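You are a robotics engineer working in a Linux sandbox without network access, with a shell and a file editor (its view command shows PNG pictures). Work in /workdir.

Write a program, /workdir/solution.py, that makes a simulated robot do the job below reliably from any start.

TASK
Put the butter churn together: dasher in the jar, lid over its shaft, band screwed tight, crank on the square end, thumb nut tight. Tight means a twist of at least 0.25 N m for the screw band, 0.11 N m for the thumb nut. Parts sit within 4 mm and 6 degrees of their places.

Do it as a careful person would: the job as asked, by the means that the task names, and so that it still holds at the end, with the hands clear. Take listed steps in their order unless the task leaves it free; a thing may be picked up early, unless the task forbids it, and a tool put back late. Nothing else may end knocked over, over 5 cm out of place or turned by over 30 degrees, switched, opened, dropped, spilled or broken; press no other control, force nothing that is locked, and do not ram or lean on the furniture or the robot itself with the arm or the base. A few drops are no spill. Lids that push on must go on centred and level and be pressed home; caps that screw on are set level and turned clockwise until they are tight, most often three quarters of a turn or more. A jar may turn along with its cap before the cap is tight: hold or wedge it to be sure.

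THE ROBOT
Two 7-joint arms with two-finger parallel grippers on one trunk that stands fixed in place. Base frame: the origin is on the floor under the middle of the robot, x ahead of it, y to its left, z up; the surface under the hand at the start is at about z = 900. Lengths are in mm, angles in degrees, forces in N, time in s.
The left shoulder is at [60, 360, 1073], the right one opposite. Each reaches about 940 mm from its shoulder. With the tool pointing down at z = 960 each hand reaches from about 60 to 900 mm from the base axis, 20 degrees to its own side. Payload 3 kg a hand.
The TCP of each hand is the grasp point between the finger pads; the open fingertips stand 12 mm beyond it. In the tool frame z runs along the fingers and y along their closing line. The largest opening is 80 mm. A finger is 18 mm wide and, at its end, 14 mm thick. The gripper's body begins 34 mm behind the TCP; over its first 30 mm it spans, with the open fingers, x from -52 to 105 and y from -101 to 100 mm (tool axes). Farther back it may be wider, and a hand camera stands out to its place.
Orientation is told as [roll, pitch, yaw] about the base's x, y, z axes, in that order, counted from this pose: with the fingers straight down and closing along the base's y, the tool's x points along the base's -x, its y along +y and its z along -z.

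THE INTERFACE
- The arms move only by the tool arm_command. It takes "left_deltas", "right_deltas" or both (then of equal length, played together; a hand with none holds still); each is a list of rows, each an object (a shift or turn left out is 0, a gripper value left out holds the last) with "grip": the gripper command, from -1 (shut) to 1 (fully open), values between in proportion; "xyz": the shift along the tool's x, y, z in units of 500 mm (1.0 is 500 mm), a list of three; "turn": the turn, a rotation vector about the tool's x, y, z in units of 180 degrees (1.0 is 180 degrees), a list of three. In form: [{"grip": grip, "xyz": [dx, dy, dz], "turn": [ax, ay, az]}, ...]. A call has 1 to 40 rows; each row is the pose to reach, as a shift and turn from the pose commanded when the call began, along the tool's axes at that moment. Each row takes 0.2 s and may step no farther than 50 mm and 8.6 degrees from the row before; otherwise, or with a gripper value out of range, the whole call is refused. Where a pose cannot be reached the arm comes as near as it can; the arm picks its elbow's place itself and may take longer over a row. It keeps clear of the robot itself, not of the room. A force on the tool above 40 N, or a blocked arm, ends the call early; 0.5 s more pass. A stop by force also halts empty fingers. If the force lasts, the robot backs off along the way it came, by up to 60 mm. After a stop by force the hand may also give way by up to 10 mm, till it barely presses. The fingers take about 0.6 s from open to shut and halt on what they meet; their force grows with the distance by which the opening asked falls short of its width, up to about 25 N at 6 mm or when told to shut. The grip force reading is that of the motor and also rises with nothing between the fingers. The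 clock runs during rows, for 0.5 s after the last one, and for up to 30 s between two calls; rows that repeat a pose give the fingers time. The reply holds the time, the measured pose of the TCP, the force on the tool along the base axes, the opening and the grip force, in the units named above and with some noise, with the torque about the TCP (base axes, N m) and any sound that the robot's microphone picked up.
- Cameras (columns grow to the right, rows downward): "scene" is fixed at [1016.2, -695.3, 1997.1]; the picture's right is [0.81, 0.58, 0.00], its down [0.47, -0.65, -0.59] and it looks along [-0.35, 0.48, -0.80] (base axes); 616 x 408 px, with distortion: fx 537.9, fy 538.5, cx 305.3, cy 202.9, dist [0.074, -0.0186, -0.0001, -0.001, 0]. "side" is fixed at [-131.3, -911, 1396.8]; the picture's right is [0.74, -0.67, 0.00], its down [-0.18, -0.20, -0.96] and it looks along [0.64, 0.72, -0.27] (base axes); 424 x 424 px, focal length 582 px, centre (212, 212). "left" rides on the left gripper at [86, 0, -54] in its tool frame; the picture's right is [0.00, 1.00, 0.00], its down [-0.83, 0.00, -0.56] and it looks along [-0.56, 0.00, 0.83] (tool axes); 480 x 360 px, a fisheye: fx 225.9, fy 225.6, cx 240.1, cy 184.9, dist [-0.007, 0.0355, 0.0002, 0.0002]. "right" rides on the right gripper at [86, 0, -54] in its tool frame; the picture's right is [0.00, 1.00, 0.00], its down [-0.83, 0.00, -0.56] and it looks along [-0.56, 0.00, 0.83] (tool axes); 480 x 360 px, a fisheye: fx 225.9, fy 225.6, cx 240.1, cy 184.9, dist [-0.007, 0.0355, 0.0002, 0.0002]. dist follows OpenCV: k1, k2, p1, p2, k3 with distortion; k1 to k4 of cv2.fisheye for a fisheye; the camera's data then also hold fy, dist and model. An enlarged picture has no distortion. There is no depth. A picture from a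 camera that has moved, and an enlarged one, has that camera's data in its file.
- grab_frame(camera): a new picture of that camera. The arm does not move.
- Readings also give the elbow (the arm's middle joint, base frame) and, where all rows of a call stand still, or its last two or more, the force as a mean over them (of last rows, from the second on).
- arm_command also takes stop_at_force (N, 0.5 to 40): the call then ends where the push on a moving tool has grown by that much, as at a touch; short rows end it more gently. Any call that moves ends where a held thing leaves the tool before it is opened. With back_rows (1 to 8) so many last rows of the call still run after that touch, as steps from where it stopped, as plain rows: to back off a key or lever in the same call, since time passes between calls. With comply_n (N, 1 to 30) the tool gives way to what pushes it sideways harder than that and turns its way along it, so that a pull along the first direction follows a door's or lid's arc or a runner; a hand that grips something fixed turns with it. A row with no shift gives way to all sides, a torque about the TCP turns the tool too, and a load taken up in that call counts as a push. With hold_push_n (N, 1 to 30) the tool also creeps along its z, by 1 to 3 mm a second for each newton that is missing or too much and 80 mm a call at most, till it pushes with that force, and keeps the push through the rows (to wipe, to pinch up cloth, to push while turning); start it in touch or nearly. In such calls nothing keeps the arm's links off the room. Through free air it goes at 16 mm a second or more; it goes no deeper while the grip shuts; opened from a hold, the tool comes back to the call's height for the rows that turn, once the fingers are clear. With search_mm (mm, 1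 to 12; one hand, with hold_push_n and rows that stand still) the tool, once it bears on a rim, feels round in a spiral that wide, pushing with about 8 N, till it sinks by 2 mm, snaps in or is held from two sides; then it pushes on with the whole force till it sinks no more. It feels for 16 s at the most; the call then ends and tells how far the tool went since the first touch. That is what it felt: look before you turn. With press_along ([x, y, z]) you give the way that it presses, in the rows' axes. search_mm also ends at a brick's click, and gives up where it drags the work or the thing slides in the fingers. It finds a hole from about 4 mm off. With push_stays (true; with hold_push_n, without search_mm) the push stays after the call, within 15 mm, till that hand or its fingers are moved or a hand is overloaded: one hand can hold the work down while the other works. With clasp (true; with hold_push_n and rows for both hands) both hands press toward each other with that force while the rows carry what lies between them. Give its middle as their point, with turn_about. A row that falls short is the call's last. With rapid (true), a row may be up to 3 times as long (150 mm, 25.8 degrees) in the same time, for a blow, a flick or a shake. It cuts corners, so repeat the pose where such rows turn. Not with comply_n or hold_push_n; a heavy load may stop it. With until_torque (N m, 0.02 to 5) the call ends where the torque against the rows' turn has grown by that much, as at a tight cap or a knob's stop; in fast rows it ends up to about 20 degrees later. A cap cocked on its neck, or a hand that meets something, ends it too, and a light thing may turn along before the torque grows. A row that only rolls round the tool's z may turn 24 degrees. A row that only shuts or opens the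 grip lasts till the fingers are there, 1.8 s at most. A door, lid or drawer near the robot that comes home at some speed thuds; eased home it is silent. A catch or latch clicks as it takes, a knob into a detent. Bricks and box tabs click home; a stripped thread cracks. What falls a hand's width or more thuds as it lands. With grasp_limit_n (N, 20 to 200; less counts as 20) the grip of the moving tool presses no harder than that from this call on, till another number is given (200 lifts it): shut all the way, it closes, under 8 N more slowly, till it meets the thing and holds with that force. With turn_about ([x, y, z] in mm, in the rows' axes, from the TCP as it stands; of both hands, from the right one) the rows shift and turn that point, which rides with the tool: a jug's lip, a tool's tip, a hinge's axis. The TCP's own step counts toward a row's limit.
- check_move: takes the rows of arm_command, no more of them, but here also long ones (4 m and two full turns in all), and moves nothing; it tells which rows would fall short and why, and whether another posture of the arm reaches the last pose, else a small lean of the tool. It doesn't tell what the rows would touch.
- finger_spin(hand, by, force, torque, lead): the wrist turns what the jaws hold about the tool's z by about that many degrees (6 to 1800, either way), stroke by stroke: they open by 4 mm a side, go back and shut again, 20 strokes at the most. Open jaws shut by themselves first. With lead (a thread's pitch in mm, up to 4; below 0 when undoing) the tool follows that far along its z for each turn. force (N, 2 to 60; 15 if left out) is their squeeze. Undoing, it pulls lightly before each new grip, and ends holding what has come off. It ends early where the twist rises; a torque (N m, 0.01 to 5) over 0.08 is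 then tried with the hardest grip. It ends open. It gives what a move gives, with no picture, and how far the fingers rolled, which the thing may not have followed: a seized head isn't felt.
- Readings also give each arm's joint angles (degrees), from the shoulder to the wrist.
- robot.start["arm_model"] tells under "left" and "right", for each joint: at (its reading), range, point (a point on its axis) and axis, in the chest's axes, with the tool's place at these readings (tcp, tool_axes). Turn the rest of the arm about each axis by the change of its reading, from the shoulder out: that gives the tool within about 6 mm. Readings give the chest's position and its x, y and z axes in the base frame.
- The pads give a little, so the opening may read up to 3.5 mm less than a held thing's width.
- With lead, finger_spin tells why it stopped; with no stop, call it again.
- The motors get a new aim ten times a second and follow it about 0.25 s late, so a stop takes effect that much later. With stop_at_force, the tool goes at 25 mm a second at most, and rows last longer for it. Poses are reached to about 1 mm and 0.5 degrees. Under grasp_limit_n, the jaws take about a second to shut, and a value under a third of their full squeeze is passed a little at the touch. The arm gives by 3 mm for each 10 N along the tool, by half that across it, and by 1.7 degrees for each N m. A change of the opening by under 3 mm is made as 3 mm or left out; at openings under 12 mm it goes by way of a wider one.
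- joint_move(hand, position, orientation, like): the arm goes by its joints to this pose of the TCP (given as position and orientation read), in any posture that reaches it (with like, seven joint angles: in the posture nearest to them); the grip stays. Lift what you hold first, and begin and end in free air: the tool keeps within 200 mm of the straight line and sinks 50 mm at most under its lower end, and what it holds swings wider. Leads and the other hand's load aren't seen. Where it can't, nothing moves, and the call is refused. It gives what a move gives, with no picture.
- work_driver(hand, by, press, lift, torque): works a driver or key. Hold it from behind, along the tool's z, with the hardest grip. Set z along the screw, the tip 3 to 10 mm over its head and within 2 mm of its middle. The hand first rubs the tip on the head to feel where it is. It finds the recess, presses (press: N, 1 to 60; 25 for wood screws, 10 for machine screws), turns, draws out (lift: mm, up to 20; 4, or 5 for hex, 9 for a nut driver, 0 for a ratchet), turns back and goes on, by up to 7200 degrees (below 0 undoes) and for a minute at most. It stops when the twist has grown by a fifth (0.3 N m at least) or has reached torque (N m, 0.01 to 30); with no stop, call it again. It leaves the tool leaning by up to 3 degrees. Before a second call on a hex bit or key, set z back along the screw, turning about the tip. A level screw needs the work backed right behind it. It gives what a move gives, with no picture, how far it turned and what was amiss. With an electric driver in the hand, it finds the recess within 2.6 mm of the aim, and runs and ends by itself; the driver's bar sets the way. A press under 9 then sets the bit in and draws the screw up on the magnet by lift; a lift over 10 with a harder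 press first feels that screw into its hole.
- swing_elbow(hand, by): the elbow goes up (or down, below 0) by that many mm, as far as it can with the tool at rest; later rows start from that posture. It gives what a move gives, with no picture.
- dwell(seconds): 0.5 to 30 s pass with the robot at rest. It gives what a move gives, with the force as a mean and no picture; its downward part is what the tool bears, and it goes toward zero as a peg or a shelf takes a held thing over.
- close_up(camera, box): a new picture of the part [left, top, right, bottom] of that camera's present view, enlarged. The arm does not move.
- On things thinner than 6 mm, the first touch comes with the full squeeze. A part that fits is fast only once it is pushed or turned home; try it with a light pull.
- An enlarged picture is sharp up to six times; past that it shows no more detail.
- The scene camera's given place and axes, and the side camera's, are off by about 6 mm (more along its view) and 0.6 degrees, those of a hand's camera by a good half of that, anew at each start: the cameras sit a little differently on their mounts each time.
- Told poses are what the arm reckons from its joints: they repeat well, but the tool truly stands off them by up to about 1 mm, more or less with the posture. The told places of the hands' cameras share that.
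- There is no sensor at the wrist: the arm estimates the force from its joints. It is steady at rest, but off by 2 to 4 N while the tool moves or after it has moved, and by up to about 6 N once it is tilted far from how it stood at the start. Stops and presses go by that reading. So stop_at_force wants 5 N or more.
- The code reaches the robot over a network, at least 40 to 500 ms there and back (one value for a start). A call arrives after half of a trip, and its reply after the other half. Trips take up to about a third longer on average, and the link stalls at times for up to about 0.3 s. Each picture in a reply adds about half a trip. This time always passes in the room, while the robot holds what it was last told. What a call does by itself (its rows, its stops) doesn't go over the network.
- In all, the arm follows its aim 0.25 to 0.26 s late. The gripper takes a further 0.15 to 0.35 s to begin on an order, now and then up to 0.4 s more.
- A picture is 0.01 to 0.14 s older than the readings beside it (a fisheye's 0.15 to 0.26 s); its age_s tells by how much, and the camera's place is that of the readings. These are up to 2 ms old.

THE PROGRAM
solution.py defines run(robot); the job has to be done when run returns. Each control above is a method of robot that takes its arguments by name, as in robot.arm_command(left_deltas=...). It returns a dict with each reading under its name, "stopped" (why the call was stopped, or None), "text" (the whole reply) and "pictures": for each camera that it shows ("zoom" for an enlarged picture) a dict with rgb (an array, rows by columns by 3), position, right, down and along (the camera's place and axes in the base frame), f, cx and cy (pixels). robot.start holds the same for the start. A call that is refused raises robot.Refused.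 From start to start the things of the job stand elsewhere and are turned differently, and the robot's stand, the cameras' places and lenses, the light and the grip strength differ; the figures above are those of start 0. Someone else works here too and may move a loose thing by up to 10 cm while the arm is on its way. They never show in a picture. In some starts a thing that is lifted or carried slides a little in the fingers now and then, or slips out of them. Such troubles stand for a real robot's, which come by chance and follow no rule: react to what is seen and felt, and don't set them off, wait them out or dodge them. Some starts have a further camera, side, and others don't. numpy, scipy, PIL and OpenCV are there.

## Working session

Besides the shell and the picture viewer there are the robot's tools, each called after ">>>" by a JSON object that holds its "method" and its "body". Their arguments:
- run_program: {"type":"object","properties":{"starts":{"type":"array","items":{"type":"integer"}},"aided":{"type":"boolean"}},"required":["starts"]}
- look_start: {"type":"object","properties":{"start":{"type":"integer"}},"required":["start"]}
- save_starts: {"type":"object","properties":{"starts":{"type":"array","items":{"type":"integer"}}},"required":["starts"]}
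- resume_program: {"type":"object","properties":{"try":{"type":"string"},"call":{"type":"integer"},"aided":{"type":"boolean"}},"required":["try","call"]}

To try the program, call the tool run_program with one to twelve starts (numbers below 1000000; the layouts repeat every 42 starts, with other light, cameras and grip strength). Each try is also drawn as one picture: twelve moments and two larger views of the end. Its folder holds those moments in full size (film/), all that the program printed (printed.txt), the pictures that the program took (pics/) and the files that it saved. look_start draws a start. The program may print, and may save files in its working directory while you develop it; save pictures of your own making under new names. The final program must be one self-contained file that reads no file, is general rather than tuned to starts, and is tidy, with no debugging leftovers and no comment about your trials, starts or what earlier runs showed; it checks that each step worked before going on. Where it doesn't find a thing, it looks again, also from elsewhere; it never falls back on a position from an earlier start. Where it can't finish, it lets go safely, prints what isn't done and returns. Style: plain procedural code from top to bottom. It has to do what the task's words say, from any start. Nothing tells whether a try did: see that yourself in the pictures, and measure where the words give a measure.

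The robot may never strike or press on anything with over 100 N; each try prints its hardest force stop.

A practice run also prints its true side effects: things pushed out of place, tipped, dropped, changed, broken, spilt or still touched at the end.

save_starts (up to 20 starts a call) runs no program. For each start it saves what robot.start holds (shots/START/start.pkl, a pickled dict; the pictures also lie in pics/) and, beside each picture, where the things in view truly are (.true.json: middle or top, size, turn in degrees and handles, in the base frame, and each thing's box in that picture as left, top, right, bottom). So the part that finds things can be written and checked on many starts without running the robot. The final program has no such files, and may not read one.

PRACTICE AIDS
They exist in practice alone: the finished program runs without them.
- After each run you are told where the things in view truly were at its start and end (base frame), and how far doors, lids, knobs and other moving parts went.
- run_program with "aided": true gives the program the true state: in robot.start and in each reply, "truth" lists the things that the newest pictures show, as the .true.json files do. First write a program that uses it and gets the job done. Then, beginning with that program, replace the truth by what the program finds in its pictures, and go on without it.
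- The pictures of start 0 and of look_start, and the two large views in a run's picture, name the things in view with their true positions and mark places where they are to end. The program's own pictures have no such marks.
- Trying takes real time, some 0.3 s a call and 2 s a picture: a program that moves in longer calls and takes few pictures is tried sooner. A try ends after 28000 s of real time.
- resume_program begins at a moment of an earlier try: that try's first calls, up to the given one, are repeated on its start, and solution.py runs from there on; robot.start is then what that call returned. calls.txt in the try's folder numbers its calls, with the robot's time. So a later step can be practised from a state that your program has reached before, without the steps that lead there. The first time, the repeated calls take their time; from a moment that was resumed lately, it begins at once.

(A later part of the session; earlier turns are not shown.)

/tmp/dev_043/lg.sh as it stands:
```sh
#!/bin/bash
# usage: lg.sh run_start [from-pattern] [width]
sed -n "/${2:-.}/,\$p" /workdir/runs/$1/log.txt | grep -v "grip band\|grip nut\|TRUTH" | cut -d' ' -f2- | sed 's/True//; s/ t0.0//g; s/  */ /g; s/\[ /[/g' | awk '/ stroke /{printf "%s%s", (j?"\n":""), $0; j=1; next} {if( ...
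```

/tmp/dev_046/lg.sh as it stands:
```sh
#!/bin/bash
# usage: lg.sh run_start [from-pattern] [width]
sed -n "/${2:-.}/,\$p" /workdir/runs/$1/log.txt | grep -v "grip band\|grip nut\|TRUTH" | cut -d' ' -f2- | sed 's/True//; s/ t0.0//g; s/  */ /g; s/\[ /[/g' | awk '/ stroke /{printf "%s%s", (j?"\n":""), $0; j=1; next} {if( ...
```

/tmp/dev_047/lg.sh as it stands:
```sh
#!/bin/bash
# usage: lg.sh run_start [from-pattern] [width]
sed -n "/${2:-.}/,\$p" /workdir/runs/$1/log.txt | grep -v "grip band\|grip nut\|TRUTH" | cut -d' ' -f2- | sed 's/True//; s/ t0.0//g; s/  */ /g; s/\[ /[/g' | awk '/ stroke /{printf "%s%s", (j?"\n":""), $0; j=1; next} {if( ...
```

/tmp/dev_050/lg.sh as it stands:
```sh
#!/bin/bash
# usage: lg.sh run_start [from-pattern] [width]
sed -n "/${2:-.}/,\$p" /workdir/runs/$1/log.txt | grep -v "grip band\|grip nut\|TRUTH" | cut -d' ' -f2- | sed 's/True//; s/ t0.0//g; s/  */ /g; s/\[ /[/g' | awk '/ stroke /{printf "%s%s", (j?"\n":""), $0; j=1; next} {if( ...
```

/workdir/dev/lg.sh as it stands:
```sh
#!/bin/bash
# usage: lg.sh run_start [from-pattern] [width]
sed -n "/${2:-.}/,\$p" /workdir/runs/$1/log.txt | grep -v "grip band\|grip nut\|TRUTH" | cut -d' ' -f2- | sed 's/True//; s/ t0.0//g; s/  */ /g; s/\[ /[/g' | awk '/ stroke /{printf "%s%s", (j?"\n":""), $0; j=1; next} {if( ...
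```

>>> {"method": "run_program", "body": {"starts": [47,50,51,52,53,55,56,57,58,59,61,62], "aided": true}}

```text
start 47: the program ran to its end; ended at 1046 s after 537 calls; force stops 0; side effects: none; picture: runs/051_start47/film.png
truly, at the start (base frame, mm): churn jar middle [762.0, -71.0, 975.0], turned 131.0 degrees; wooden dasher middle [686.0, 194.0, 999.0], turned 30.0 degrees; churn lid middle [725.0, 82.0, 916.0], turned 102.0 degrees; crank middle [788.0, -281.0, 921.0], turned -90.0 degrees; screw band middle [697.0, -225.0, 908.0], turned 164.0 degrees; thumb nut middle [709.0, -351.0, 907.0], turned 32.0 degrees
truly, at the end (base frame, mm): churn jar middle [763.0, -82.0, 975.0], turned 1.0 degrees; wooden dasher middle [763.0, -82.0, 1006.0], turned -12.0 degrees; churn lid middle [763.0, -82.0, 1061.0], turned -32.0 degrees; crank middle [768.0, -55.0, 1101.0], turned 77.0 degrees; screw band middle [763.0, -82.0, 1046.0], turned -80.0 degrees; thumb nut middle [763.0, -82.0, 1101.0], turned -13.0 degrees
truly, parts that move: top drawer slides from 0 (shut) to 465 (open) mm: 0 at the start, 0 to 0 on the way, 0 at the end; second drawer slides from 0 (shut) to 465 (open) mm: 0 at the start, 0 to 0 on the way, 0 at the end; left pantry cupboard door turns from 0 (shut) to 108 (open) degrees: 0 at the start, 0 to 0 on the way, 0 at the end
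1045 c537 v133 TRUTH jar[763, -82, 975]y1t0 dasher[763, -82, 1006]y-12t0 lid[763, -82, 1061]y-32t0 band[763, -82, 1046]y-80t0 crank[768, -55, 1101]y77t0 nut[763, -82, 1101]y-13t0
The churn is put together; the band and the nut are tight.

start 50: the program ran to its end; ended at 846 s after 451 calls; force stops 0; side effects: none; picture: runs/051_start50/film.png
truly, at the start (base frame, mm): churn jar middle [649.0, 1.0, 975.0], turned 151.0 degrees; wooden dasher middle [721.0, 129.0, 999.0], turned -111.0 degrees; churn lid middle [591.0, 168.0, 916.0], turned -93.0 degrees; crank middle [738.0, -310.0, 921.0], turned -41.0 degrees; screw band middle [735.0, -184.0, 908.0], turned 174.0 degrees; thumb nut middle [746.0, -63.0, 907.0], turned 12.0 degrees; measuring cup middle [920.0, 140.0, 926.0], turned -15.0 degrees; sponge middle [900.0, 310.0, 916.0]; mesh strainer middle [870.0, -341.0, 1018.0], turned -38.0 degrees
truly, at the end (base frame, mm): churn jar middle [659.0, -16.0, 975.0], turned -8.0 degrees; wooden dasher middle [659.0, -16.0, 1006.0], turned -164.0 degrees; churn lid middle [660.0, -16.0, 1061.0], turned 112.0 degrees; crank middle [651.0, 10.0, 1101.0], turned 107.0 degrees; screw band middle [659.0, -16.0, 1046.0], turned -57.0 degrees; thumb nut middle [659.0, -16.0, 1101.0], turned -30.0 degrees
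truly, parts that move: top drawer slides from 0 (shut) to 465 (open) mm: 0 at the start, 0 to 0 on the way, 0 at the end; second drawer slides from 0 (shut) to 465 (open) mm: 0 at the start, 0 to 0 on the way, 0 at the end
845 c451 v127 TRUTH jar[659, -16, 975]y-8t0 dasher[659, -16, 1006]y-164t0 lid[660, -16, 1061]y112t0 band[659, -16, 1046]y-57t0 crank[651, 10, 1101]y107t0 nut[659, -16, 1101]y-30t0
The churn is put together; the band and the nut are tight.

start 51: the program ran to its end; ended at 814 s after 429 calls; force stops 0; side effects: none; picture: runs/051_start51/film.png
truly, at the start (base frame, mm): churn jar middle [555.0, 68.0, 975.0], turned 49.0 degrees; wooden dasher middle [644.0, 200.0, 999.0], turned 55.0 degrees; churn lid middle [545.0, 256.0, 916.0], turned -159.0 degrees; crank middle [675.0, 84.0, 921.0], turned 71.0 degrees; screw band middle [597.0, -171.0, 908.0], turned -41.0 degrees; thumb nut middle [578.0, -47.0, 907.0], turned 15.0 degrees; mesh strainer middle [770.0, -241.0, 1018.0], turned -38.0 degrees; mixing bowl middle [811.0, -274.0, 974.0], turned -90.0 degrees; measuring cup middle [820.0, 240.0, 926.0], turned -15.0 degrees; sponge middle [800.0, 410.0, 916.0]; salt shaker middle [766.0, -394.0, 935.0], turned -90.0 degrees
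truly, at the end (base frame, mm): churn jar middle [556.0, 72.0, 975.0], turned -160.0 degrees; wooden dasher middle [556.0, 72.0, 1006.0], turned 70.0 degrees; churn lid middle [556.0, 72.0, 1061.0], turned 1.0 degrees; crank middle [546.0, 47.0, 1101.0], turned -112.0 degrees; screw band middle [556.0, 72.0, 1046.0], turned 15.0 degrees; thumb nut middle [556.0, 72.0, 1101.0], turned 112.0 degrees
truly, parts that move: slow cooker dial turns from 0 (shut) to 180 (open) degrees: 0 at the start, 0 to 0 on the way, 0 at the end; top drawer slides from 0 (shut) to 465 (open) mm: 0 at the start, 0 to 0 on the way, 0 at the end; second drawer slides from 0 (shut) to 465 (open) mm: 0 at the start, 0 to 0 on the way, 0 at the end
814 c429 v124 TRUTH jar[556, 72, 975]y-160t0 dasher[556, 72, 1006]y70t0 lid[556, 72, 1061]y1t0 band[556, 72, 1046]y15t0 crank[546, 47, 1101]y-112t0 nut[556, 72, 1101]y112t0
The churn is put together; the band and the nut are tight.

start 52: the program ran to its end; ended at 912 s after 480 calls; force stops 0; side effects: none; picture: runs/051_start52/film.png
truly, at the start (base frame, mm): churn jar middle [590.0, 56.0, 975.0], turned -163.0 degrees; wooden dasher middle [693.0, 120.0, 999.0], turned -172.0 degrees; churn lid middle [649.0, 251.0, 916.0], turned 146.0 degrees; crank middle [584.0, -269.0, 921.0], turned 72.0 degrees; screw band middle [614.0, -152.0, 908.0], turned 81.0 degrees; thumb nut middle [678.0, -32.0, 907.0], turned 25.0 degrees; measuring cup middle [870.0, 190.0, 926.0], turned -15.0 degrees; mesh strainer middle [820.0, -291.0, 1018.0], turned -38.0 degrees; sponge middle [850.0, 360.0, 916.0]
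truly, at the end (base frame, mm): churn jar middle [588.0, 68.0, 975.0], turned -78.0 degrees; wooden dasher middle [587.0, 68.0, 1006.0], turned 70.0 degrees; churn lid middle [588.0, 68.0, 1061.0], turned -129.0 degrees; crank middle [577.0, 43.0, 1101.0], turned -113.0 degrees; screw band middle [588.0, 68.0, 1046.0], turned 62.0 degrees; thumb nut middle [587.0, 68.0, 1101.0], turned 112.0 degrees
truly, parts that move: top drawer slides from 0 (shut) to 465 (open) mm: 0 at the start, 0 to 0 on the way, 0 at the end; second drawer slides from 0 (shut) to 465 (open) mm: 0 at the start, 0 to 0 on the way, 0 at the end; left pantry cupboard door turns from 0 (shut) to 108 (open) degrees: 0 at the start, 0 to 0 on the way, 0 at the end
Setback: the band is not where it was.
339 c185 v63 TRUTH jar[591, 63, 975]y166t0 dasher[591, 65, 1006]y165t1 lid[592, 63, 1061]y115t0 band[591, 63, 1046]y-54t0 crank[584, -269, 921]y72t0 nut[678, -32, 907]y25t0
911 c480 v141 TRUTH jar[588, 68, 975]y-78t0 dasher[587, 68, 1006]y70t0 lid[588, 68, 1061]y-129t0 band[588, 68, 1046]y62t0 crank[577, 43, 1101]y-113t0 nut[587, 68, 1101]y112t0
The churn is put together; the band and the nut are tight.

start 53: the program ran to its end; ended at 880 s after 468 calls; force stops 0; side effects: none; picture: runs/051_start53/film.png
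truly, at the start (base frame, mm): churn jar middle [661.0, -7.0, 975.0], turned 96.0 degrees; wooden dasher middle [647.0, 239.0, 999.0], turned 8.0 degrees; churn lid middle [573.0, 105.0, 916.0], turned 31.0 degrees; crank middle [673.0, -115.0, 921.0], turned -147.0 degrees; screw band middle [659.0, -301.0, 908.0], turned -157.0 degrees; thumb nut middle [649.0, 103.0, 907.0], turned 140.0 degrees; mesh strainer middle [820.0, -291.0, 1018.0], turned -38.0 degrees
truly, at the end (base frame, mm): churn jar middle [666.0, -18.0, 975.0], turned -75.0 degrees; wooden dasher middle [665.0, -18.0, 1006.0], turned -161.0 degrees; churn lid middle [666.0, -18.0, 1061.0], turned -143.0 degrees; crank middle [657.0, 8.0, 1101.0], turned 106.0 degrees; screw band middle [666.0, -18.0, 1046.0], turned -50.0 degrees; thumb nut middle [665.0, -18.0, 1101.0], turned -29.0 degrees
truly, parts that move: top drawer slides from 0 (shut) to 465 (open) mm: 0 at the start, 0 to 0 on the way, 0 at the end; second drawer slides from 0 (shut) to 465 (open) mm: 0 at the start, 0 to 0 on the way, 0 at the end; left pantry cupboard door turns from 0 (shut) to 108 (open) degrees: 0 at the start, 0 to 0 on the way, 0 at the end; slow cooker dial turns from 0 (shut) to 180 (open) degrees: 0 at the start, 0 to 0 on the way, 0 at the end; third drawer slides from 0 (shut) to 465 (open) mm: 0 at the start, 0 to 0 on the way, 0 at the end
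879 c468 v129 TRUTH jar[666, -18, 975]y-75t0 dasher[665, -18, 1006]y-161t0 lid[666, -18, 1061]y-143t0 band[666, -18, 1046]y-50t0 crank[657, 8, 1101]y106t0 nut[665, -18, 1101]y-29t0
The churn is put together; the band and the nut are tight.

start 55: the program ran to its end; ended at 1486 s after 706 calls; force stops 0; side effects: none; picture: runs/051_start55/film.png
truly, at the start (base frame, mm): churn jar middle [672.0, 7.0, 975.0], turned 135.0 degrees; wooden dasher middle [731.0, 138.0, 999.0], turned 72.0 degrees; churn lid middle [613.0, 131.0, 916.0], turned -114.0 degrees; crank middle [700.0, -175.0, 921.0], turned -167.0 degrees; screw band middle [605.0, -120.0, 908.0], turned -6.0 degrees; thumb nut middle [597.0, -304.0, 907.0], turned -74.0 degrees; mesh strainer middle [820.0, -341.0, 1018.0], turned -38.0 degrees; measuring cup middle [870.0, 140.0, 926.0], turned -15.0 degrees; sponge middle [850.0, 310.0, 916.0]; mixing bowl middle [861.0, -374.0, 974.0], turned -90.0 degrees
truly, at the end (base frame, mm): churn jar middle [676.0, 8.0, 975.0], turned -31.0 degrees; wooden dasher middle [677.0, 8.0, 1006.0], turned 161.0 degrees; churn lid middle [676.0, 8.0, 1061.0], turned 60.0 degrees; crank middle [666.0, -17.0, 1101.0], turned -112.0 degrees; screw band middle [676.0, 8.0, 1046.0], turned 92.0 degrees; thumb nut middle [676.0, 8.0, 1101.0], turned 118.0 degrees
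truly, parts that move: top drawer slides from 0 (shut) to 465 (open) mm: 0 at the start, 0 to 0 on the way, 0 at the end
454 c224 v72 SOUND heard: thud, thud
Setback: the left hand did not get there (stopped in row 4 (left hand): the held thing left the tool; the commanded pose is now the measured one).
463 c230 v72 TRUTH jar[678, 9, 975]y-22t0 dasher[679, 8, 1006]y-81t0 lid[679, 9, 1061]y69t0 band[678, 9, 1046]y101t0 crank[724, 316, 909]y-163t90 nut[597, -304, 907]y-74t0
Setback: the left hand did not get there (stopped in row 6 (left hand): the held thing left the tool; the commanded pose is now the measured one).
580 c287 v94 TRUTH jar[678, 9, 975]y-22t0 dasher[679, 8, 1006]y-81t0 lid[679, 9, 1061]y69t0 band[678, 9, 1046]y101t0 crank[667, 182, 909]y-147t90 nut[597, -304, 907]y-74t0
Setback: the part slipped out of the fingers.
744 c369 v122 TRUTH jar[678, 9, 975]y-22t0 dasher[679, 8, 1006]y-81t0 lid[679, 9, 1061]y69t0 band[678, 9, 1046]y101t0 crank[681, 185, 909]y-141t90 nut[597, -304, 907]y-74t0
1485 c706 v213 TRUTH jar[676, 8, 975]y-31t0 dasher[677, 8, 1006]y161t0 lid[676, 8, 1061]y60t0 band[676, 8, 1046]y92t0 crank[666, -17, 1101]y-112t0 nut[676, 8, 1101]y118t0
The churn is put together; the band and the nut are tight.

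start 56: the program ran to its end; ended at 960 s after 488 calls; force stops 0; side effects: none; picture: runs/051_start56/film.png
truly, at the start (base frame, mm): churn jar middle [592.0, 46.0, 975.0], turned -114.0 degrees; wooden dasher middle [672.0, 161.0, 999.0], turned -3.0 degrees; churn lid middle [520.0, 207.0, 916.0], turned 14.0 degrees; crank middle [698.0, -120.0, 921.0], turned -92.0 degrees; screw band middle [583.0, -233.0, 908.0], turned -26.0 degrees; thumb nut middle [534.0, -95.0, 907.0], turned -6.0 degrees; mesh strainer middle [770.0, -291.0, 1018.0], turned -38.0 degrees; mixing bowl middle [811.0, -324.0, 974.0], turned -90.0 degrees; measuring cup middle [820.0, 190.0, 926.0], turned -15.0 degrees; salt shaker middle [766.0, -444.0, 935.0], turned -90.0 degrees; sponge middle [800.0, 360.0, 916.0]; speckled bowl middle [1027.0, -133.0, 1127.0], turned -90.0 degrees; canister lid middle [1027.0, -133.0, 1085.0], turned -18.0 degrees
truly, at the end (base frame, mm): churn jar middle [588.0, 60.0, 975.0], turned 88.0 degrees; wooden dasher middle [588.0, 60.0, 1006.0], turned 69.0 degrees; churn lid middle [588.0, 60.0, 1061.0], turned -150.0 degrees; crank middle [577.0, 35.0, 1101.0], turned -113.0 degrees; screw band middle [588.0, 60.0, 1046.0], turned 74.0 degrees; thumb nut middle [588.0, 60.0, 1101.0], turned 157.0 degrees
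truly, parts that move: slow cooker dial turns from 0 (shut) to 180 (open) degrees: 0 at the start, 0 to 0 on the way, 0 at the end; top drawer slides from 0 (shut) to 465 (open) mm: 0 at the start, 0 to 0 on the way, 0 at the end; second drawer slides from 0 (shut) to 465 (open) mm: 0 at the start, 0 to 0 on the way, 0 at the end
Setback: the lid is not where it was.
131 c68 v32 TRUTH jar[592, 46, 975]y-114t0 dasher[593, 46, 1006]y-15t0 lid[524, 140, 916]y17t0 band[583, -233, 908]y-26t0 crank[698, -120, 921]y-92t0 nut[534, -95, 907]y-6t0
959 c488 v147 TRUTH jar[588, 60, 975]y88t0 dasher[588, 60, 1006]y69t0 lid[588, 60, 1061]y-150t0 band[588, 60, 1046]y74t0 crank[577, 35, 1101]y-113t0 nut[588, 60, 1101]y157t0
The churn is put together; the band and the nut are tight.

start 57: the program ran to its end; ended at 831 s after 427 calls; force stops 0; side effects: none; picture: runs/051_start57/film.png
truly, at the start (base frame, mm): churn jar middle [636.0, -123.0, 975.0], turned -12.0 degrees; wooden dasher middle [757.0, 48.0, 999.0], turned 60.0 degrees; churn lid middle [662.0, 141.0, 916.0], turned -40.0 degrees; crank middle [624.0, -342.0, 921.0], turned 100.0 degrees; screw band middle [756.0, -120.0, 908.0], turned 166.0 degrees; thumb nut middle [796.0, -247.0, 907.0], turned 130.0 degrees
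truly, at the end (base frame, mm): churn jar middle [646.0, -121.0, 975.0], turned -172.0 degrees; wooden dasher middle [646.0, -120.0, 1006.0], turned -70.0 degrees; churn lid middle [646.0, -120.0, 1061.0], turned 157.0 degrees; crank middle [636.0, -94.0, 1101.0], turned 109.0 degrees; screw band middle [646.0, -121.0, 1046.0], turned -107.0 degrees; thumb nut middle [646.0, -120.0, 1101.0], turned 69.0 degrees
truly, parts that move: top drawer slides from 0 (shut) to 465 (open) mm: 0 at the start, 0 to 0 on the way, 0 at the end; second drawer slides from 0 (shut) to 465 (open) mm: 0 at the start, 0 to 0 on the way, 0 at the end; left pantry cupboard door turns from 0 (shut) to 108 (open) degrees: 0 at the start, 0 to 0 on the way, 0 at the end
830 c427 v122 TRUTH jar[646, -121, 975]y-172t0 dasher[646, -120, 1006]y-70t0 lid[646, -120, 1061]y157t0 band[646, -121, 1046]y-107t0 crank[636, -94, 1101]y109t0 nut[646, -120, 1101]y69t0
The churn is put together; the band and the nut are tight.

start 58: the program ran to its end; ended at 1140 s after 529 calls; force stops 0; side effects: churn dasher on the floor; picture: runs/051_start58/film.png
truly, at the start (base frame, mm): churn jar middle [719.0, -54.0, 975.0], turned 45.0 degrees; wooden dasher middle [580.0, -92.0, 999.0], turned 149.0 degrees; churn lid middle [733.0, 202.0, 916.0], turned 108.0 degrees; crank middle [639.0, -187.0, 921.0], turned -9.0 degrees; screw band middle [632.0, 105.0, 908.0], turned -120.0 degrees; thumb nut middle [737.0, -266.0, 907.0], turned 127.0 degrees
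truly, at the end (base frame, mm): churn jar middle [719.0, -54.0, 975.0], turned 45.0 degrees; wooden dasher middle [578.0, -65.0, 19.0], turned 29.0 degrees; churn lid middle [733.0, 202.0, 916.0], turned 108.0 degrees; crank middle [639.0, -187.0, 921.0], turned -9.0 degrees; screw band middle [632.0, 105.0, 908.0], turned -120.0 degrees; thumb nut middle [737.0, -266.0, 907.0], turned 127.0 degrees
truly, parts that move: top drawer slides from 0 (shut) to 465 (open) mm: 0 at the start, 0 to 0 on the way, 0 at the end; slow cooker dial turns from 0 (shut) to 180 (open) degrees: 0 at the start, 0 to 0 on the way, 0 at the end
Setback: the right hand did not get there (stopped in row 4 (right hand): the held thing left the tool; the commanded pose is now the measured one).
70 c40 v21 SOUND heard: thud
71 c41 v21 SOUND heard: thud
77 c45 v21 TRUTH jar[719, -54, 975]y45t0 dasher[578, -65, 19]y29t100 lid[733, 202, 916]y108t0 band[632, 105, 908]y-120t0 crank[639, -187, 921]y-9t0 nut[737, -266, 907]y127t0
Setback: the dasher does not sit right.
228 c117 v51 TRUTH jar[719, -54, 975]y45t0 dasher[578, -65, 19]y29t100 lid[733, 202, 916]y108t0 band[632, 105, 908]y-120t0 crank[639, -187, 921]y-9t0 nut[737, -266, 907]y127t0
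Setback: there is no clear way to take the dasher.
380 c184 v79 TRUTH jar[719, -54, 975]y45t0 dasher[578, -65, 19]y29t100 lid[733, 202, 916]y108t0 band[632, 105, 908]y-120t0 crank[639, -187, 921]y-9t0 nut[737, -266, 907]y127t0
Setback: there is no clear way to take the dasher.
522 c251 v107 TRUTH jar[719, -54, 975]y45t0 dasher[578, -65, 19]y29t100 lid[733, 202, 916]y108t0 band[632, 105, 908]y-120t0 crank[639, -187, 921]y-9t0 nut[737, -266, 907]y127t0
Setback: there is no clear way to take the dasher.
660 c318 v135 TRUTH jar[719, -54, 975]y45t0 dasher[578, -65, 19]y29t100 lid[733, 202, 916]y108t0 band[632, 105, 908]y-120t0 crank[639, -187, 921]y-9t0 nut[737, -266, 907]y127t0
Setback: there is no clear way to take the dasher.
804 c385 v163 TRUTH jar[719, -54, 975]y45t0 dasher[578, -65, 19]y29t100 lid[733, 202, 916]y108t0 band[632, 105, 908]y-120t0 crank[639, -187, 921]y-9t0 nut[737, -266, 907]y127t0
Setback: the dasher does not sit right.
964 c457 v193 TRUTH jar[719, -54, 975]y45t0 dasher[578, -65, 19]y29t100 lid[733, 202, 916]y108t0 band[632, 105, 908]y-120t0 crank[639, -187, 921]y-9t0 nut[737, -266, 907]y127t0
Setback: the dasher does not sit right.
1139 c529 v223 TRUTH jar[719, -54, 975]y45t0 dasher[578, -65, 19]y29t100 lid[733, 202, 916]y108t0 band[632, 105, 908]y-120t0 crank[639, -187, 921]y-9t0 nut[737, -266, 907]y127t0
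Not done: the dasher is not fitted.
Not done: the lid is not fitted.
Not done: the band is not fitted.
Not done: the band is not tight.
Not done: the crank is not fitted.
Not done: the nut is not fitted.
Not done: the nut is not tight.

start 59: the program ran to its end; ended at 1222 s after 511 calls; force stops 0; side effects: none; picture: runs/051_start59/film.png
truly, at the start (base frame, mm): churn jar middle [586.0, 279.0, 975.0], turned 171.0 degrees; wooden dasher middle [701.0, 246.0, 999.0], turned 33.0 degrees; churn lid middle [593.0, 171.0, 916.0], turned -174.0 degrees; crank middle [669.0, -204.0, 921.0], turned 83.0 degrees; screw band middle [610.0, 13.0, 908.0], turned -180.0 degrees; thumb nut middle [749.0, 43.0, 907.0], turned -38.0 degrees; mesh strainer middle [820.0, -241.0, 1018.0], turned -38.0 degrees; mixing bowl middle [861.0, -274.0, 974.0], turned -90.0 degrees
truly, at the end (base frame, mm): churn jar middle [589.0, 290.0, 975.0], turned 124.0 degrees; wooden dasher middle [589.0, 288.0, 1006.0], turned 161.0 degrees; churn lid middle [589.0, 289.0, 1061.0], turned 138.0 degrees; crank middle [579.0, 263.0, 1101.0], turned -111.0 degrees; screw band middle [589.0, 290.0, 1046.0], turned 110.0 degrees; thumb nut middle [589.0, 288.0, 1101.0], turned 24.0 degrees
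truly, parts that move: slow cooker dial turns from 0 (shut) to 180 (open) degrees: 0 at the start, 0 to 0 on the way, 0 at the end; top drawer slides from 0 (shut) to 465 (open) mm: 0 at the start, 0 to 0 on the way, 0 at the end; second drawer slides from 0 (shut) to 465 (open) mm: 0 at the start, 0 to 0 on the way, 0 at the end
Setback: row 1 steps farther than a row can; nothing moved.
264 c121 v50 TRUTH jar[586, 279, 975]y171t0 dasher[586, 278, 1006]y35t0 lid[585, 278, 1061]y-175t0 band[610, 11, 908]y179t0 crank[669, -204, 921]y83t0 nut[749, 43, 907]y-38t0
1220 c510 v156 TRUTH jar[589, 290, 975]y124t0 dasher[589, 288, 1006]y161t0 lid[589, 289, 1061]y138t0 band[589, 290, 1046]y110t0 crank[579, 263, 1101]y-111t0 nut[589, 288, 1101]y24t0
The churn is put together; the band and the nut are tight.

start 61: the program ran to its end; ended at 942 s after 458 calls; force stops 0; side effects: none; picture: runs/051_start61/film.png
truly, at the start (base frame, mm): churn jar middle [573.0, 4.0, 975.0], turned -18.0 degrees; wooden dasher middle [595.0, 117.0, 999.0], turned 162.0 degrees; churn lid middle [596.0, -183.0, 916.0], turned -10.0 degrees; crank middle [711.0, -228.0, 921.0], turned 91.0 degrees; screw band middle [684.0, -73.0, 908.0], turned 176.0 degrees; thumb nut middle [732.0, 13.0, 907.0], turned 14.0 degrees; mesh strainer middle [820.0, -341.0, 1018.0], turned -38.0 degrees
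truly, at the end (base frame, mm): churn jar middle [582.0, 5.0, 975.0], turned 74.0 degrees; wooden dasher middle [583.0, 4.0, 1006.0], turned 67.0 degrees; churn lid middle [582.0, 5.0, 1061.0], turned 79.0 degrees; crank middle [572.0, -20.0, 1101.0], turned -115.0 degrees; screw band middle [582.0, 5.0, 1046.0], turned 125.0 degrees; thumb nut middle [583.0, 4.0, 1101.0], turned -25.0 degrees
truly, parts that move: top drawer slides from 0 (shut) to 465 (open) mm: 0 at the start, 0 to 0 on the way, 0 at the end; second drawer slides from 0 (shut) to 465 (open) mm: 0 at the start, 0 to 0 on the way, 0 at the end
941 c458 v126 TRUTH jar[582, 5, 975]y74t0 dasher[583, 4, 1006]y67t0 lid[582, 5, 1061]y79t0 band[582, 5, 1046]y125t0 crank[572, -20, 1101]y-115t0 nut[583, 4, 1101]y-25t0
The churn is put together; the band and the nut are tight.

start 62: the program ran to its end; ended at 803 s after 411 calls; force stops 0; side effects: none; picture: runs/051_start62/film.png
truly, at the start (base frame, mm): churn jar middle [537.0, 12.0, 975.0], turned 52.0 degrees; wooden dasher middle [661.0, 23.0, 999.0], turned 143.0 degrees; churn lid middle [550.0, 128.0, 916.0], turned -97.0 degrees; crank middle [606.0, -314.0, 921.0], turned 20.0 degrees; screw band middle [547.0, -232.0, 908.0], turned 21.0 degrees; thumb nut middle [527.0, -127.0, 907.0], turned 66.0 degrees; mesh strainer middle [770.0, -291.0, 1018.0], turned -38.0 degrees; measuring cup middle [820.0, 190.0, 926.0], turned -15.0 degrees; sponge middle [800.0, 360.0, 916.0]; mixing bowl middle [811.0, -324.0, 974.0], turned -90.0 degrees
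truly, at the end (base frame, mm): churn jar middle [536.0, 22.0, 975.0], turned 129.0 degrees; wooden dasher middle [535.0, 23.0, 1006.0], turned 68.0 degrees; churn lid middle [535.0, 23.0, 1061.0], turned -19.0 degrees; crank middle [525.0, -2.0, 1101.0], turned -114.0 degrees; screw band middle [536.0, 22.0, 1046.0], turned 0.0 degrees; thumb nut middle [536.0, 23.0, 1101.0], turned 155.0 degrees
truly, parts that move: slow cooker dial turns from 0 (shut) to 180 (open) degrees: 0 at the start, 0 to 0 on the way, 0 at the end
803 c411 v122 TRUTH jar[536, 22, 975]y129t0 dasher[535, 23, 1006]y68t0 lid[535, 23, 1061]y-19t0 band[536, 22, 1046]y0t0 crank[525, -2, 1101]y-114t1 nut[536, 23, 1101]y155t1
The churn is put together; the band and the nut are tight.
```

```bash
cd /workdir/dev; ./lg.sh 051_start59 "" 220 | sed -n 1,60p; echo; grep -n "" /workdir/runs/051_start59/calls.txt | sed -n 108,124p | cut -c1-400
```

```text
c30 v18 survey dasher 701,246 0.55 lid 593,171 0.75 band 609,13 0.82 crank 666,-230 0.66 nut 750,43 0.66 jar 586,280 0.45
c30 v18 CHECKPOINT survey_
c30 v18 PLAN dasher left 0 [701. 246. 1069. -0. -0.] [586. 280. 1076. -1. -0.] [30. 28.]
c33 v19 see dasher (701.0 246.6 901.3 y32.8) 0.89 {-0.0 0.6 1.0 y-0 t0}
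c35 v20 see dasher (701.1 246.6 901.0 y32.8) 0.89 {0.1 0.6 0.8 y-0 t0}
c37 v21 see dasher (701.0 246.7 901.3 y32.8) 0.87 {0.0 0.7 1.1 y-0 t0}
c38 v21 grip dasher 9.00 44.80
c43 v23 held dasher [0.2 0.1 -0.7 0. -0.2 -4.4] [-2.6 0. 0.6 0. 1.4 -1.2] 0.70 0.44 {-1.1 0.5 4.0 y-0 t0} {-1.1 0.4 5.3 y3 t0}
c46 v25 see churn (585.7 280.3 900.3 y-5.0) 0.76 {-0.3 1.3 0.3 y-176 t0}
c46 v25 see jar (585.7 280.3 900.2 y-5.0) 0.76 {-0.3 1.3 0.2 y-176 t0}
c49 v27 held dasher [0.3 0. -0.6 0. -0.2 -0.2] [0.8 0.1 -3. 0. -0.1 0.2] 0.73 0.84 {-1.4 0.9 3.4 y-0 t0} {-0.8 0.9 1.0 y0 t0}
c50 v28 see jar (586.1 279.5 899.2 y-5.0) 0.74 {0.1 0.5 -0.8 y-176 t0}
c52 v28 lower 2.10 [-0.3 0.6 1.2] 9.20
c53 v28 lower 2.10 [-0.5 0.3 1.1] 9.20
c58 v30 seated dasher (585.6 278.7 908.4 y34.1 t0.1) 0.81 over 2.4 {-0.4 -0.0 1.1 y-1 t0}
c59 v30 CHECKPOINT run_errand_dasher
c59 v30 PLAN lid left 3 [592. 170. 931. 60. 30.] [585. 277. 1076. 59. 30.] [30. 38.]
c62 v31 see lid (593.2 170.9 901.1 y-5.0) 0.93 {0.2 -0.1 1.1 y169 t0}
c64 v32 see lid (593.1 170.9 901.4 y-5.0) 0.78 {0.1 -0.1 1.4 y169 t0}
c66 v33 see lid (593.5 171.8 900.6 y-5.0) 0.83 {0.5 0.8 0.6 y169 t0}
c67 v33 grip lid 21.20 44.90
c71 v34 held lid [0.3 -0.1 0.2 -0.1 -0.1 -0. ] [1. -0.1 0.1 -0.1 -0.4 0. ] 0.88 0.83 {0.1 1.1 0.9 y168 t0} {0.5 1.6 0.8 y168 t0}
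c74 v36 see churn (585.6 279.3 900.5 y-5.0) 0.80 {-0.4 0.3 0.5 y-176 t0}
c74 v36 see dasher (585.7 278.9 908.0 y35.0) 0.83 {-0.3 -0.1 0.7 y0 t0}
c76 v37 held lid [0.2 -0.1 -0. -0.1 -0.1 -0. ] [0.5 -0.1 -0.1 -0.1 -0.3 -0. ] 0.85 0.84 {0.7 0.9 1.5 y168 t0} {0.9 1.1 1.4 y168 t0}
c77 v38 see dasher (585.7 278.9 907.9 y35.0) 0.82 {-0.3 -0.1 0.7 y0 t0}
c78 v38 lower 30.00 [0. 1.5 0.2] 21.20
c79 v38 lower -0.10 [0.8 2.2 1.2] 21.20
c84 v40 seated lid (584.9 279.0 1045.9 y-6.1 t0.4) 0.75 over 0.1 {-0.0 0.9 0.9 y169 t0}
c85 v40 CHECKPOINT run_errand_lid
c85 v40 PLAN band left 17 [609. 15. 917. 100. -42.] [585. 281. 1059. 94. -42.] [16. 29.]
c89 v41 see band (610.1 13.3 899.2 y0.0) 0.92 {0.1 0.3 -0.8 y-180 t0}
c91 v42 see band (610.0 13.4 899.2 y0.0) 0.95 {-0.0 0.4 -0.8 y-180 t0}
c93 v43 see band (609.9 13.7 899.7 y0.0) 0.85 {-0.1 0.7 -0.3 y-180 t0}
c98 v44 held band [0.1 -0.1 -0.2 0. -0.1 -0. ] [0.3 -0. -3.2 -0.1 -1.5 -0. ] 0.43 0.85 {0.1 0.8 2.5 y179 t0} {-0.0 0.8 -0.5 y179 t0}
c101 v46 see churn (585.6 279.3 900.2 y-5.0) 0.68 {-0.4 0.3 0.2 y-176 t0}
c101 v46 see lid (585.5 279.4 1045.7 y-6.1) 0.73 {0.5 1.4 0.7 y169 t0}
c103 v47 held band [-0. -0. 0.2 -0. 0.3 -0. ] [-0.3 -0. 0.6 -0.1 1.4 0. ] 0.92 0.91 {-0.1 0.4 -0.4 y179 t1} {-0.0 0.3 -0.1 y179 t1}
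c104 v48 see lid (585.3 279.0 1045.7 y-6.1) 0.80 {0.3 1.0 0.7 y169 t0}
c106 v49 held band [0.3 0. -0.1 -0. 0.3 -0. ] [2. -0.1 -6. 0.1 -11.1 -0.1] 0.34 0.74 {-0.6 1.2 3.6 y180 t3} {-0.5 1.3 -2.5 y180 t3}
c107 v50 see lid (585.3 279.1 1045.6 y-6.1) 0.77 {0.3 1.1 0.6 y169 t0}
c107 v50 SETBACK row 1 steps farther than a row can; nothing moved Traceback (most recent call last):
 File "solution.py", line 1594, in attempt
 step(*arguments)
 ~~~~^^^^^^^^^^^^
 File "solution.py", line 1422, in run_errand
 carry(name, plan)
 ~~~~~^^^^^^^^^^^^
 File "solution.py", line 1396, in carry
 fit_on(name, plan)
 ~~~~~~^^^^^^^^^^^^
 File "solution.py", line 1370, in fit_on
 if lower(hand, seat, entry - height, drift) < SLACK[name]:
 ~~~~~^^^^^^^^^^^^^^^^^^^^^^^^^^^^^^^^^^^
 File "solution.py", line 1281, in lower
 all(send({hand: rows[k:k + 40]}, stop_at_force=6) for k in range(0, len(rows), 40))
 ~~~^^^^^^^^^^^^^^^^^^^^^^^^^^^^^^^^^^^^^^^^^^^^^^^^^^^^^^^^^^^^^^^^^^^^^^^^^^^^^^^^
 File "solution.py", line 1281, in <genexpr>
 all(send({hand: rows[k:k + 40]}, stop_at_force=6) for k in range(0, len(rows), 40))
 ~~~~^^^^^^^^^^^^^^^^^^^^^^^^^^^^^^^^^^^^^^^^^

108:108 237.0 s arm_command
109:109 240.6 s arm_command
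110:110 243.0 s arm_command
111:111 245.5 s arm_command
112:112 248.9 s arm_command
113:113 250.7 s arm_command
114:114 252.1 s arm_command
115:115 253.3 s arm_command
116:116 254.5 s arm_command
117:117 256.2 s arm_command
118:118 261.8 s arm_command
119:119 263.4 s arm_command
120:120 264.6 s arm_command
121:121 265.1 s grab_frame
122:122 268.6 s arm_command
123:123 269.0 s grab_frame
124:124 269.7 s grab_frame
```

```bash
cd /workdir/dev; ./lg.sh 051_start58 "" 200 | sed -n 1,22p; echo; ./lg.sh 051_start52 "" 200 | sed -n 25,60p
```

```text
c30 v18 survey dasher 581,-92 0.56 lid 733,203 0.80 band 632,106 0.84 crank 612,-184 0.70 nut 737,-267 0.68 jar 719,-55 0.36
c30 v18 CHECKPOINT survey_
c30 v18 PLAN dasher right 2 [581. -91. 1069. 120. -15.] [718. -55. 1076. 185. -15.] [30. 29.]
c33 v19 see dasher (579.9 -92.3 900.8 y58.9) 0.88 {-0.1 -0.3 0.5 y-90 t0}
c35 v20 see dasher (579.9 -92.3 901.0 y58.9) 0.89 {-0.1 -0.3 0.7 y-90 t0}
c37 v21 see dasher (579.8 -92.2 901.1 y59.0) 0.91 {-0.2 -0.2 0.8 y-90 t0}
c38 v21 grip dasher 9.00 45.20
c39 v21 SETBACK the right hand did not get there (stopped in row 4 (right hand): the held thing left the tool; the commanded pose is now the measured one) 
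c40 v21 SOUND heard: thud
c41 v21 SOUND heard: thud
c75 v37 survey dasher 1078,289 0.26 lid 733,203 0.81 band 632,106 0.84 crank 613,-184 0.69 nut 738,-266 0.67 jar 720,-55 0.36
c83 v40 examine dasher [611.75 -530.25 908. ]
c83 v40 rests dasher (559.5 -495.5 901.3 y-179.7) 0.27 (578.4 -534.2 927.7 y-164.8 t97.0) 0.29 {'name': 'wooden dasher', 'centre': [578.0, -65.0, 19.0], 'size': [51.0, 51.0, 198.0], 'yaw': 29.0, 'tilt
c91 v43 examine dasher [592.16 -583.92 908. ]
c91 v43 rests dasher (559.0 -546.4 901.3 y91.1) 0.24 (567.6 -704.0 928.1 y-171.9 t97.0) 0.36 {'name': 'wooden dasher', 'centre': [578.0, -65.0, 19.0], 'size': [51.0, 51.0, 198.0], 'yaw': 29.0, 'tilt':
c99 v46 examine dasher [1078. 289. 962.27]
c99 v46 rests dasher (1091.8 295.1 900.7 y-153.4) 0.46 (1083.7 294.7 927.9 y87.3 t97.0) 0.36 {'name': 'wooden dasher', 'centre': [578.0, -65.0, 19.0], 'size': [51.0, 51.0, 198.0], 'yaw': 29.0, 'tilt':
c107 v49 examine dasher [662.76 -584.38 908. ]
c107 v49 rests dasher (726.2 -538.8 901.4 y-135.2) 0.23 (708.3 -468.7 928.4 y7.3 t97.0) 0.34 {'name': 'wooden dasher', 'centre': [578.0, -65.0, 19.0], 'size': [51.0, 51.0, 198.0], 'yaw': 29.0, 'tilt':
c111 v50 REACH right hand out of reach, approached as far as the arm can: row 1 (row 1: the arm is stretched; short by 3.0 mm and 0.0 degrees) [-23.6, -37.2, 0.1, 130.3, 0.0, 86.9, -68.4] [16.1, 50.7,
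c112 v51 seated dasher (716.9 -51.3 907.7 y-12.0) 0.30 over 0.0 {138.9 13.7 987.5 y-41 t100}
c112 v51 SETBACK the dasher does not sit right 

c76 v38 see dasher (590.7 56.2 909.5 y0.6) 0.77 {-0.3 -0.8 2.2 y-179 t0}
c77 v38 lower -1.20 [0.1 0.1 0.8] 21.20
c82 v40 seated lid (590.8 56.1 1046.1 y1.1 t0.7) 0.79 over -1.3 {0.7 -0.0 1.1 y-146 t0}
c83 v40 CHECKPOINT run_errand_lid
c83 v40 PLAN band right 18 [612. -151. 917. 160. -50.] [589. 57. 1059. 156. -50.] [17. 35.]
c86 v41 see band (613.3 -152.7 898.2 y5.0) 0.94 {-0.7 -0.7 -1.8 y-76 t0}
c88 v42 see band (613.3 -152.5 898.4 y5.0) 0.96 {-0.7 -0.5 -1.6 y-76 t0}
c90 v43 see band (613.3 -152.3 898.7 y5.0) 0.97 {-0.7 -0.3 -1.3 y-76 t0}
c95 v44 held band [0. 0. 0.2 -0. 0. -0. ] [0.8 0.1 -0.3 0. -7.2 0. ] 0.85 0.84 {-0.2 -0.6 -0.9 y-76 t0} {0.1 -0.8 -1.4 y-76 t0}
c98 v46 see churn (590.3 55.7 901.1 y0.0) 0.73 {0.3 -0.3 1.1 y163 t0}
c98 v46 see lid (590.3 55.7 1045.4 y1.1) 0.87 {0.3 -0.3 0.4 y-146 t0}
c100 v47 held band [-0. -0. 0. 0. 0.1 0. ] [0.7 0. -0.5 0.1 -6.7 0. ] 0.89 0.80 {-0.2 -0.3 -1.5 y-76 t0} {0.0 -0.4 -2.0 y-76 t0}
c101 v48 see lid (590.3 55.6 1045.2 y1.1) 0.85 {0.3 -0.4 0.2 y-146 t0}
c103 v49 held band [-0. 0. 0. 0. 0.2 0. ] [-0.1 0. 0.1 0.1 0.9 0. ] 0.84 0.84 {0.1 -0.9 -1.1 y-76 t0} {0.1 -0.9 -1.0 y-76 t0}
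c104 v50 see lid (590.3 55.6 1045.2 y1.1) 0.83 {0.3 -0.4 0.2 y-146 t0}
c105 v50 lower -0.70 [-1.3 0.2 2.1] 67.70
c110 v52 seated band (590.1 55.9 1042.6 y1.2 t4.3) 0.75 over 0.3 {-0.4 -0.8 -0.4 y-76 t0}
c111 v52 CHECKPOINT run_errand_band
c111 v52 PLAN turn band left -50 130.00 120 -110 82 190
c115 v53 follow band (590.0 57.1 1042.7 y1.2) 0.88
c117 v54 follow band (589.7 56.5 1042.8 y1.2) 0.84
c119 v55 follow band (589.7 56.7 1043.2 y1.2) 0.86
c119 v55 pointer (590.5 56.9 909.1 y0.8) {0.5 -0.1 1.9 y-179 t0}
c122 v55 stroke 120 [3.85 -1.95 -0.59 -119.98] [-2.2 0.1 -3.1] 0.00 rel 126 jar -169 68.20 [-0.8 -0.5 0.3] o-0.26 d0.26 | (589.5 56.2 1042.2 y1.2) 0.84
c125 v56 pointer (590.3 56.4 909.1 y-4.8) {0.3 -0.6 1.8 y-178 t0}
c128 v56 stroke 120 [3.69 -1.13 1.1 -120.05] [-0.7 -0.7 1.1] -0.03 rel 19 jar 178 67.90 [-1.3 0.1 0. ] o-0.08 d0.05 | (588.1 55.6 1041.1 y1.2) 0.86
c131 v57 pointer (588.8 55.6 908.9 y-16.7) {-0.2 -1.4 1.7 y-178 t0}
c134 v57 stroke 120 [3.8 -1.16 -1.23 -119.93] [-0.5 0.7 -0.6] 0.06 rel 267 jar 170 67.90 [-2.5 0.2 -0.4] o0.01 d0.05 | (588.5 55.9 1039.6 y1.2) 0.85
c137 v58 pointer (589.3 56.0 908.6 y-24.8) {0.3 -0.0 1.3 y-178 t0}
c140 v58 stroke 120 [3.56 -1.08 0.33 -120.02] [-1.9 0. -2.8] -0.04 rel 157 jar 160 68.20 [-0.3 -1.2 0.5] o0.00 d-0.04 | (588.4 56.1 1038.3 y1.2) 0.86
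c143 v59 pointer (589.2 55.8 908.6 y-39.0) {0.2 -0.2 1.4 y178 t0}
c146 v59 stroke 120 [4.13 -0.64 0.39 -120.09] [-1.9 0. 0.5] 0.01 rel 144 jar 56 67.70 [-1.6 0.4 0.3] o-0.01 d0.02 | (589.6 56.3 1037.9 y1.2) 0.84
c149 v60 pointer (589.4 55.0 908.9 y-49.6) {0.4 0.0 1.7 y-89 t0}
c152 v60 stroke 120 [3.65 -1.06 -1.67 -119.92] [-2.1 0.8 0.8] -0.03 rel 143 jar -63 68.00 [-1.9 0. 1.1] o0.11 d-0.14 | (588.6 55.6 1038.1 y1.2) 0.84
c155 v61 pointer (588.0 55.9 909.0 y-79.8) {0.0 -0.1 1.8 y0 t0}
c158 v61 stroke 120 [3.86 -1.22 -1.38 -119.98] [-1.2 -0.1 -0.1] -0.06 rel 143 jar -178 67.70 [-1.6 -1.4 -0.3] o-0.01 d-0.05 | (587.6 55.2 1038.4 y1.2) 0.84
```

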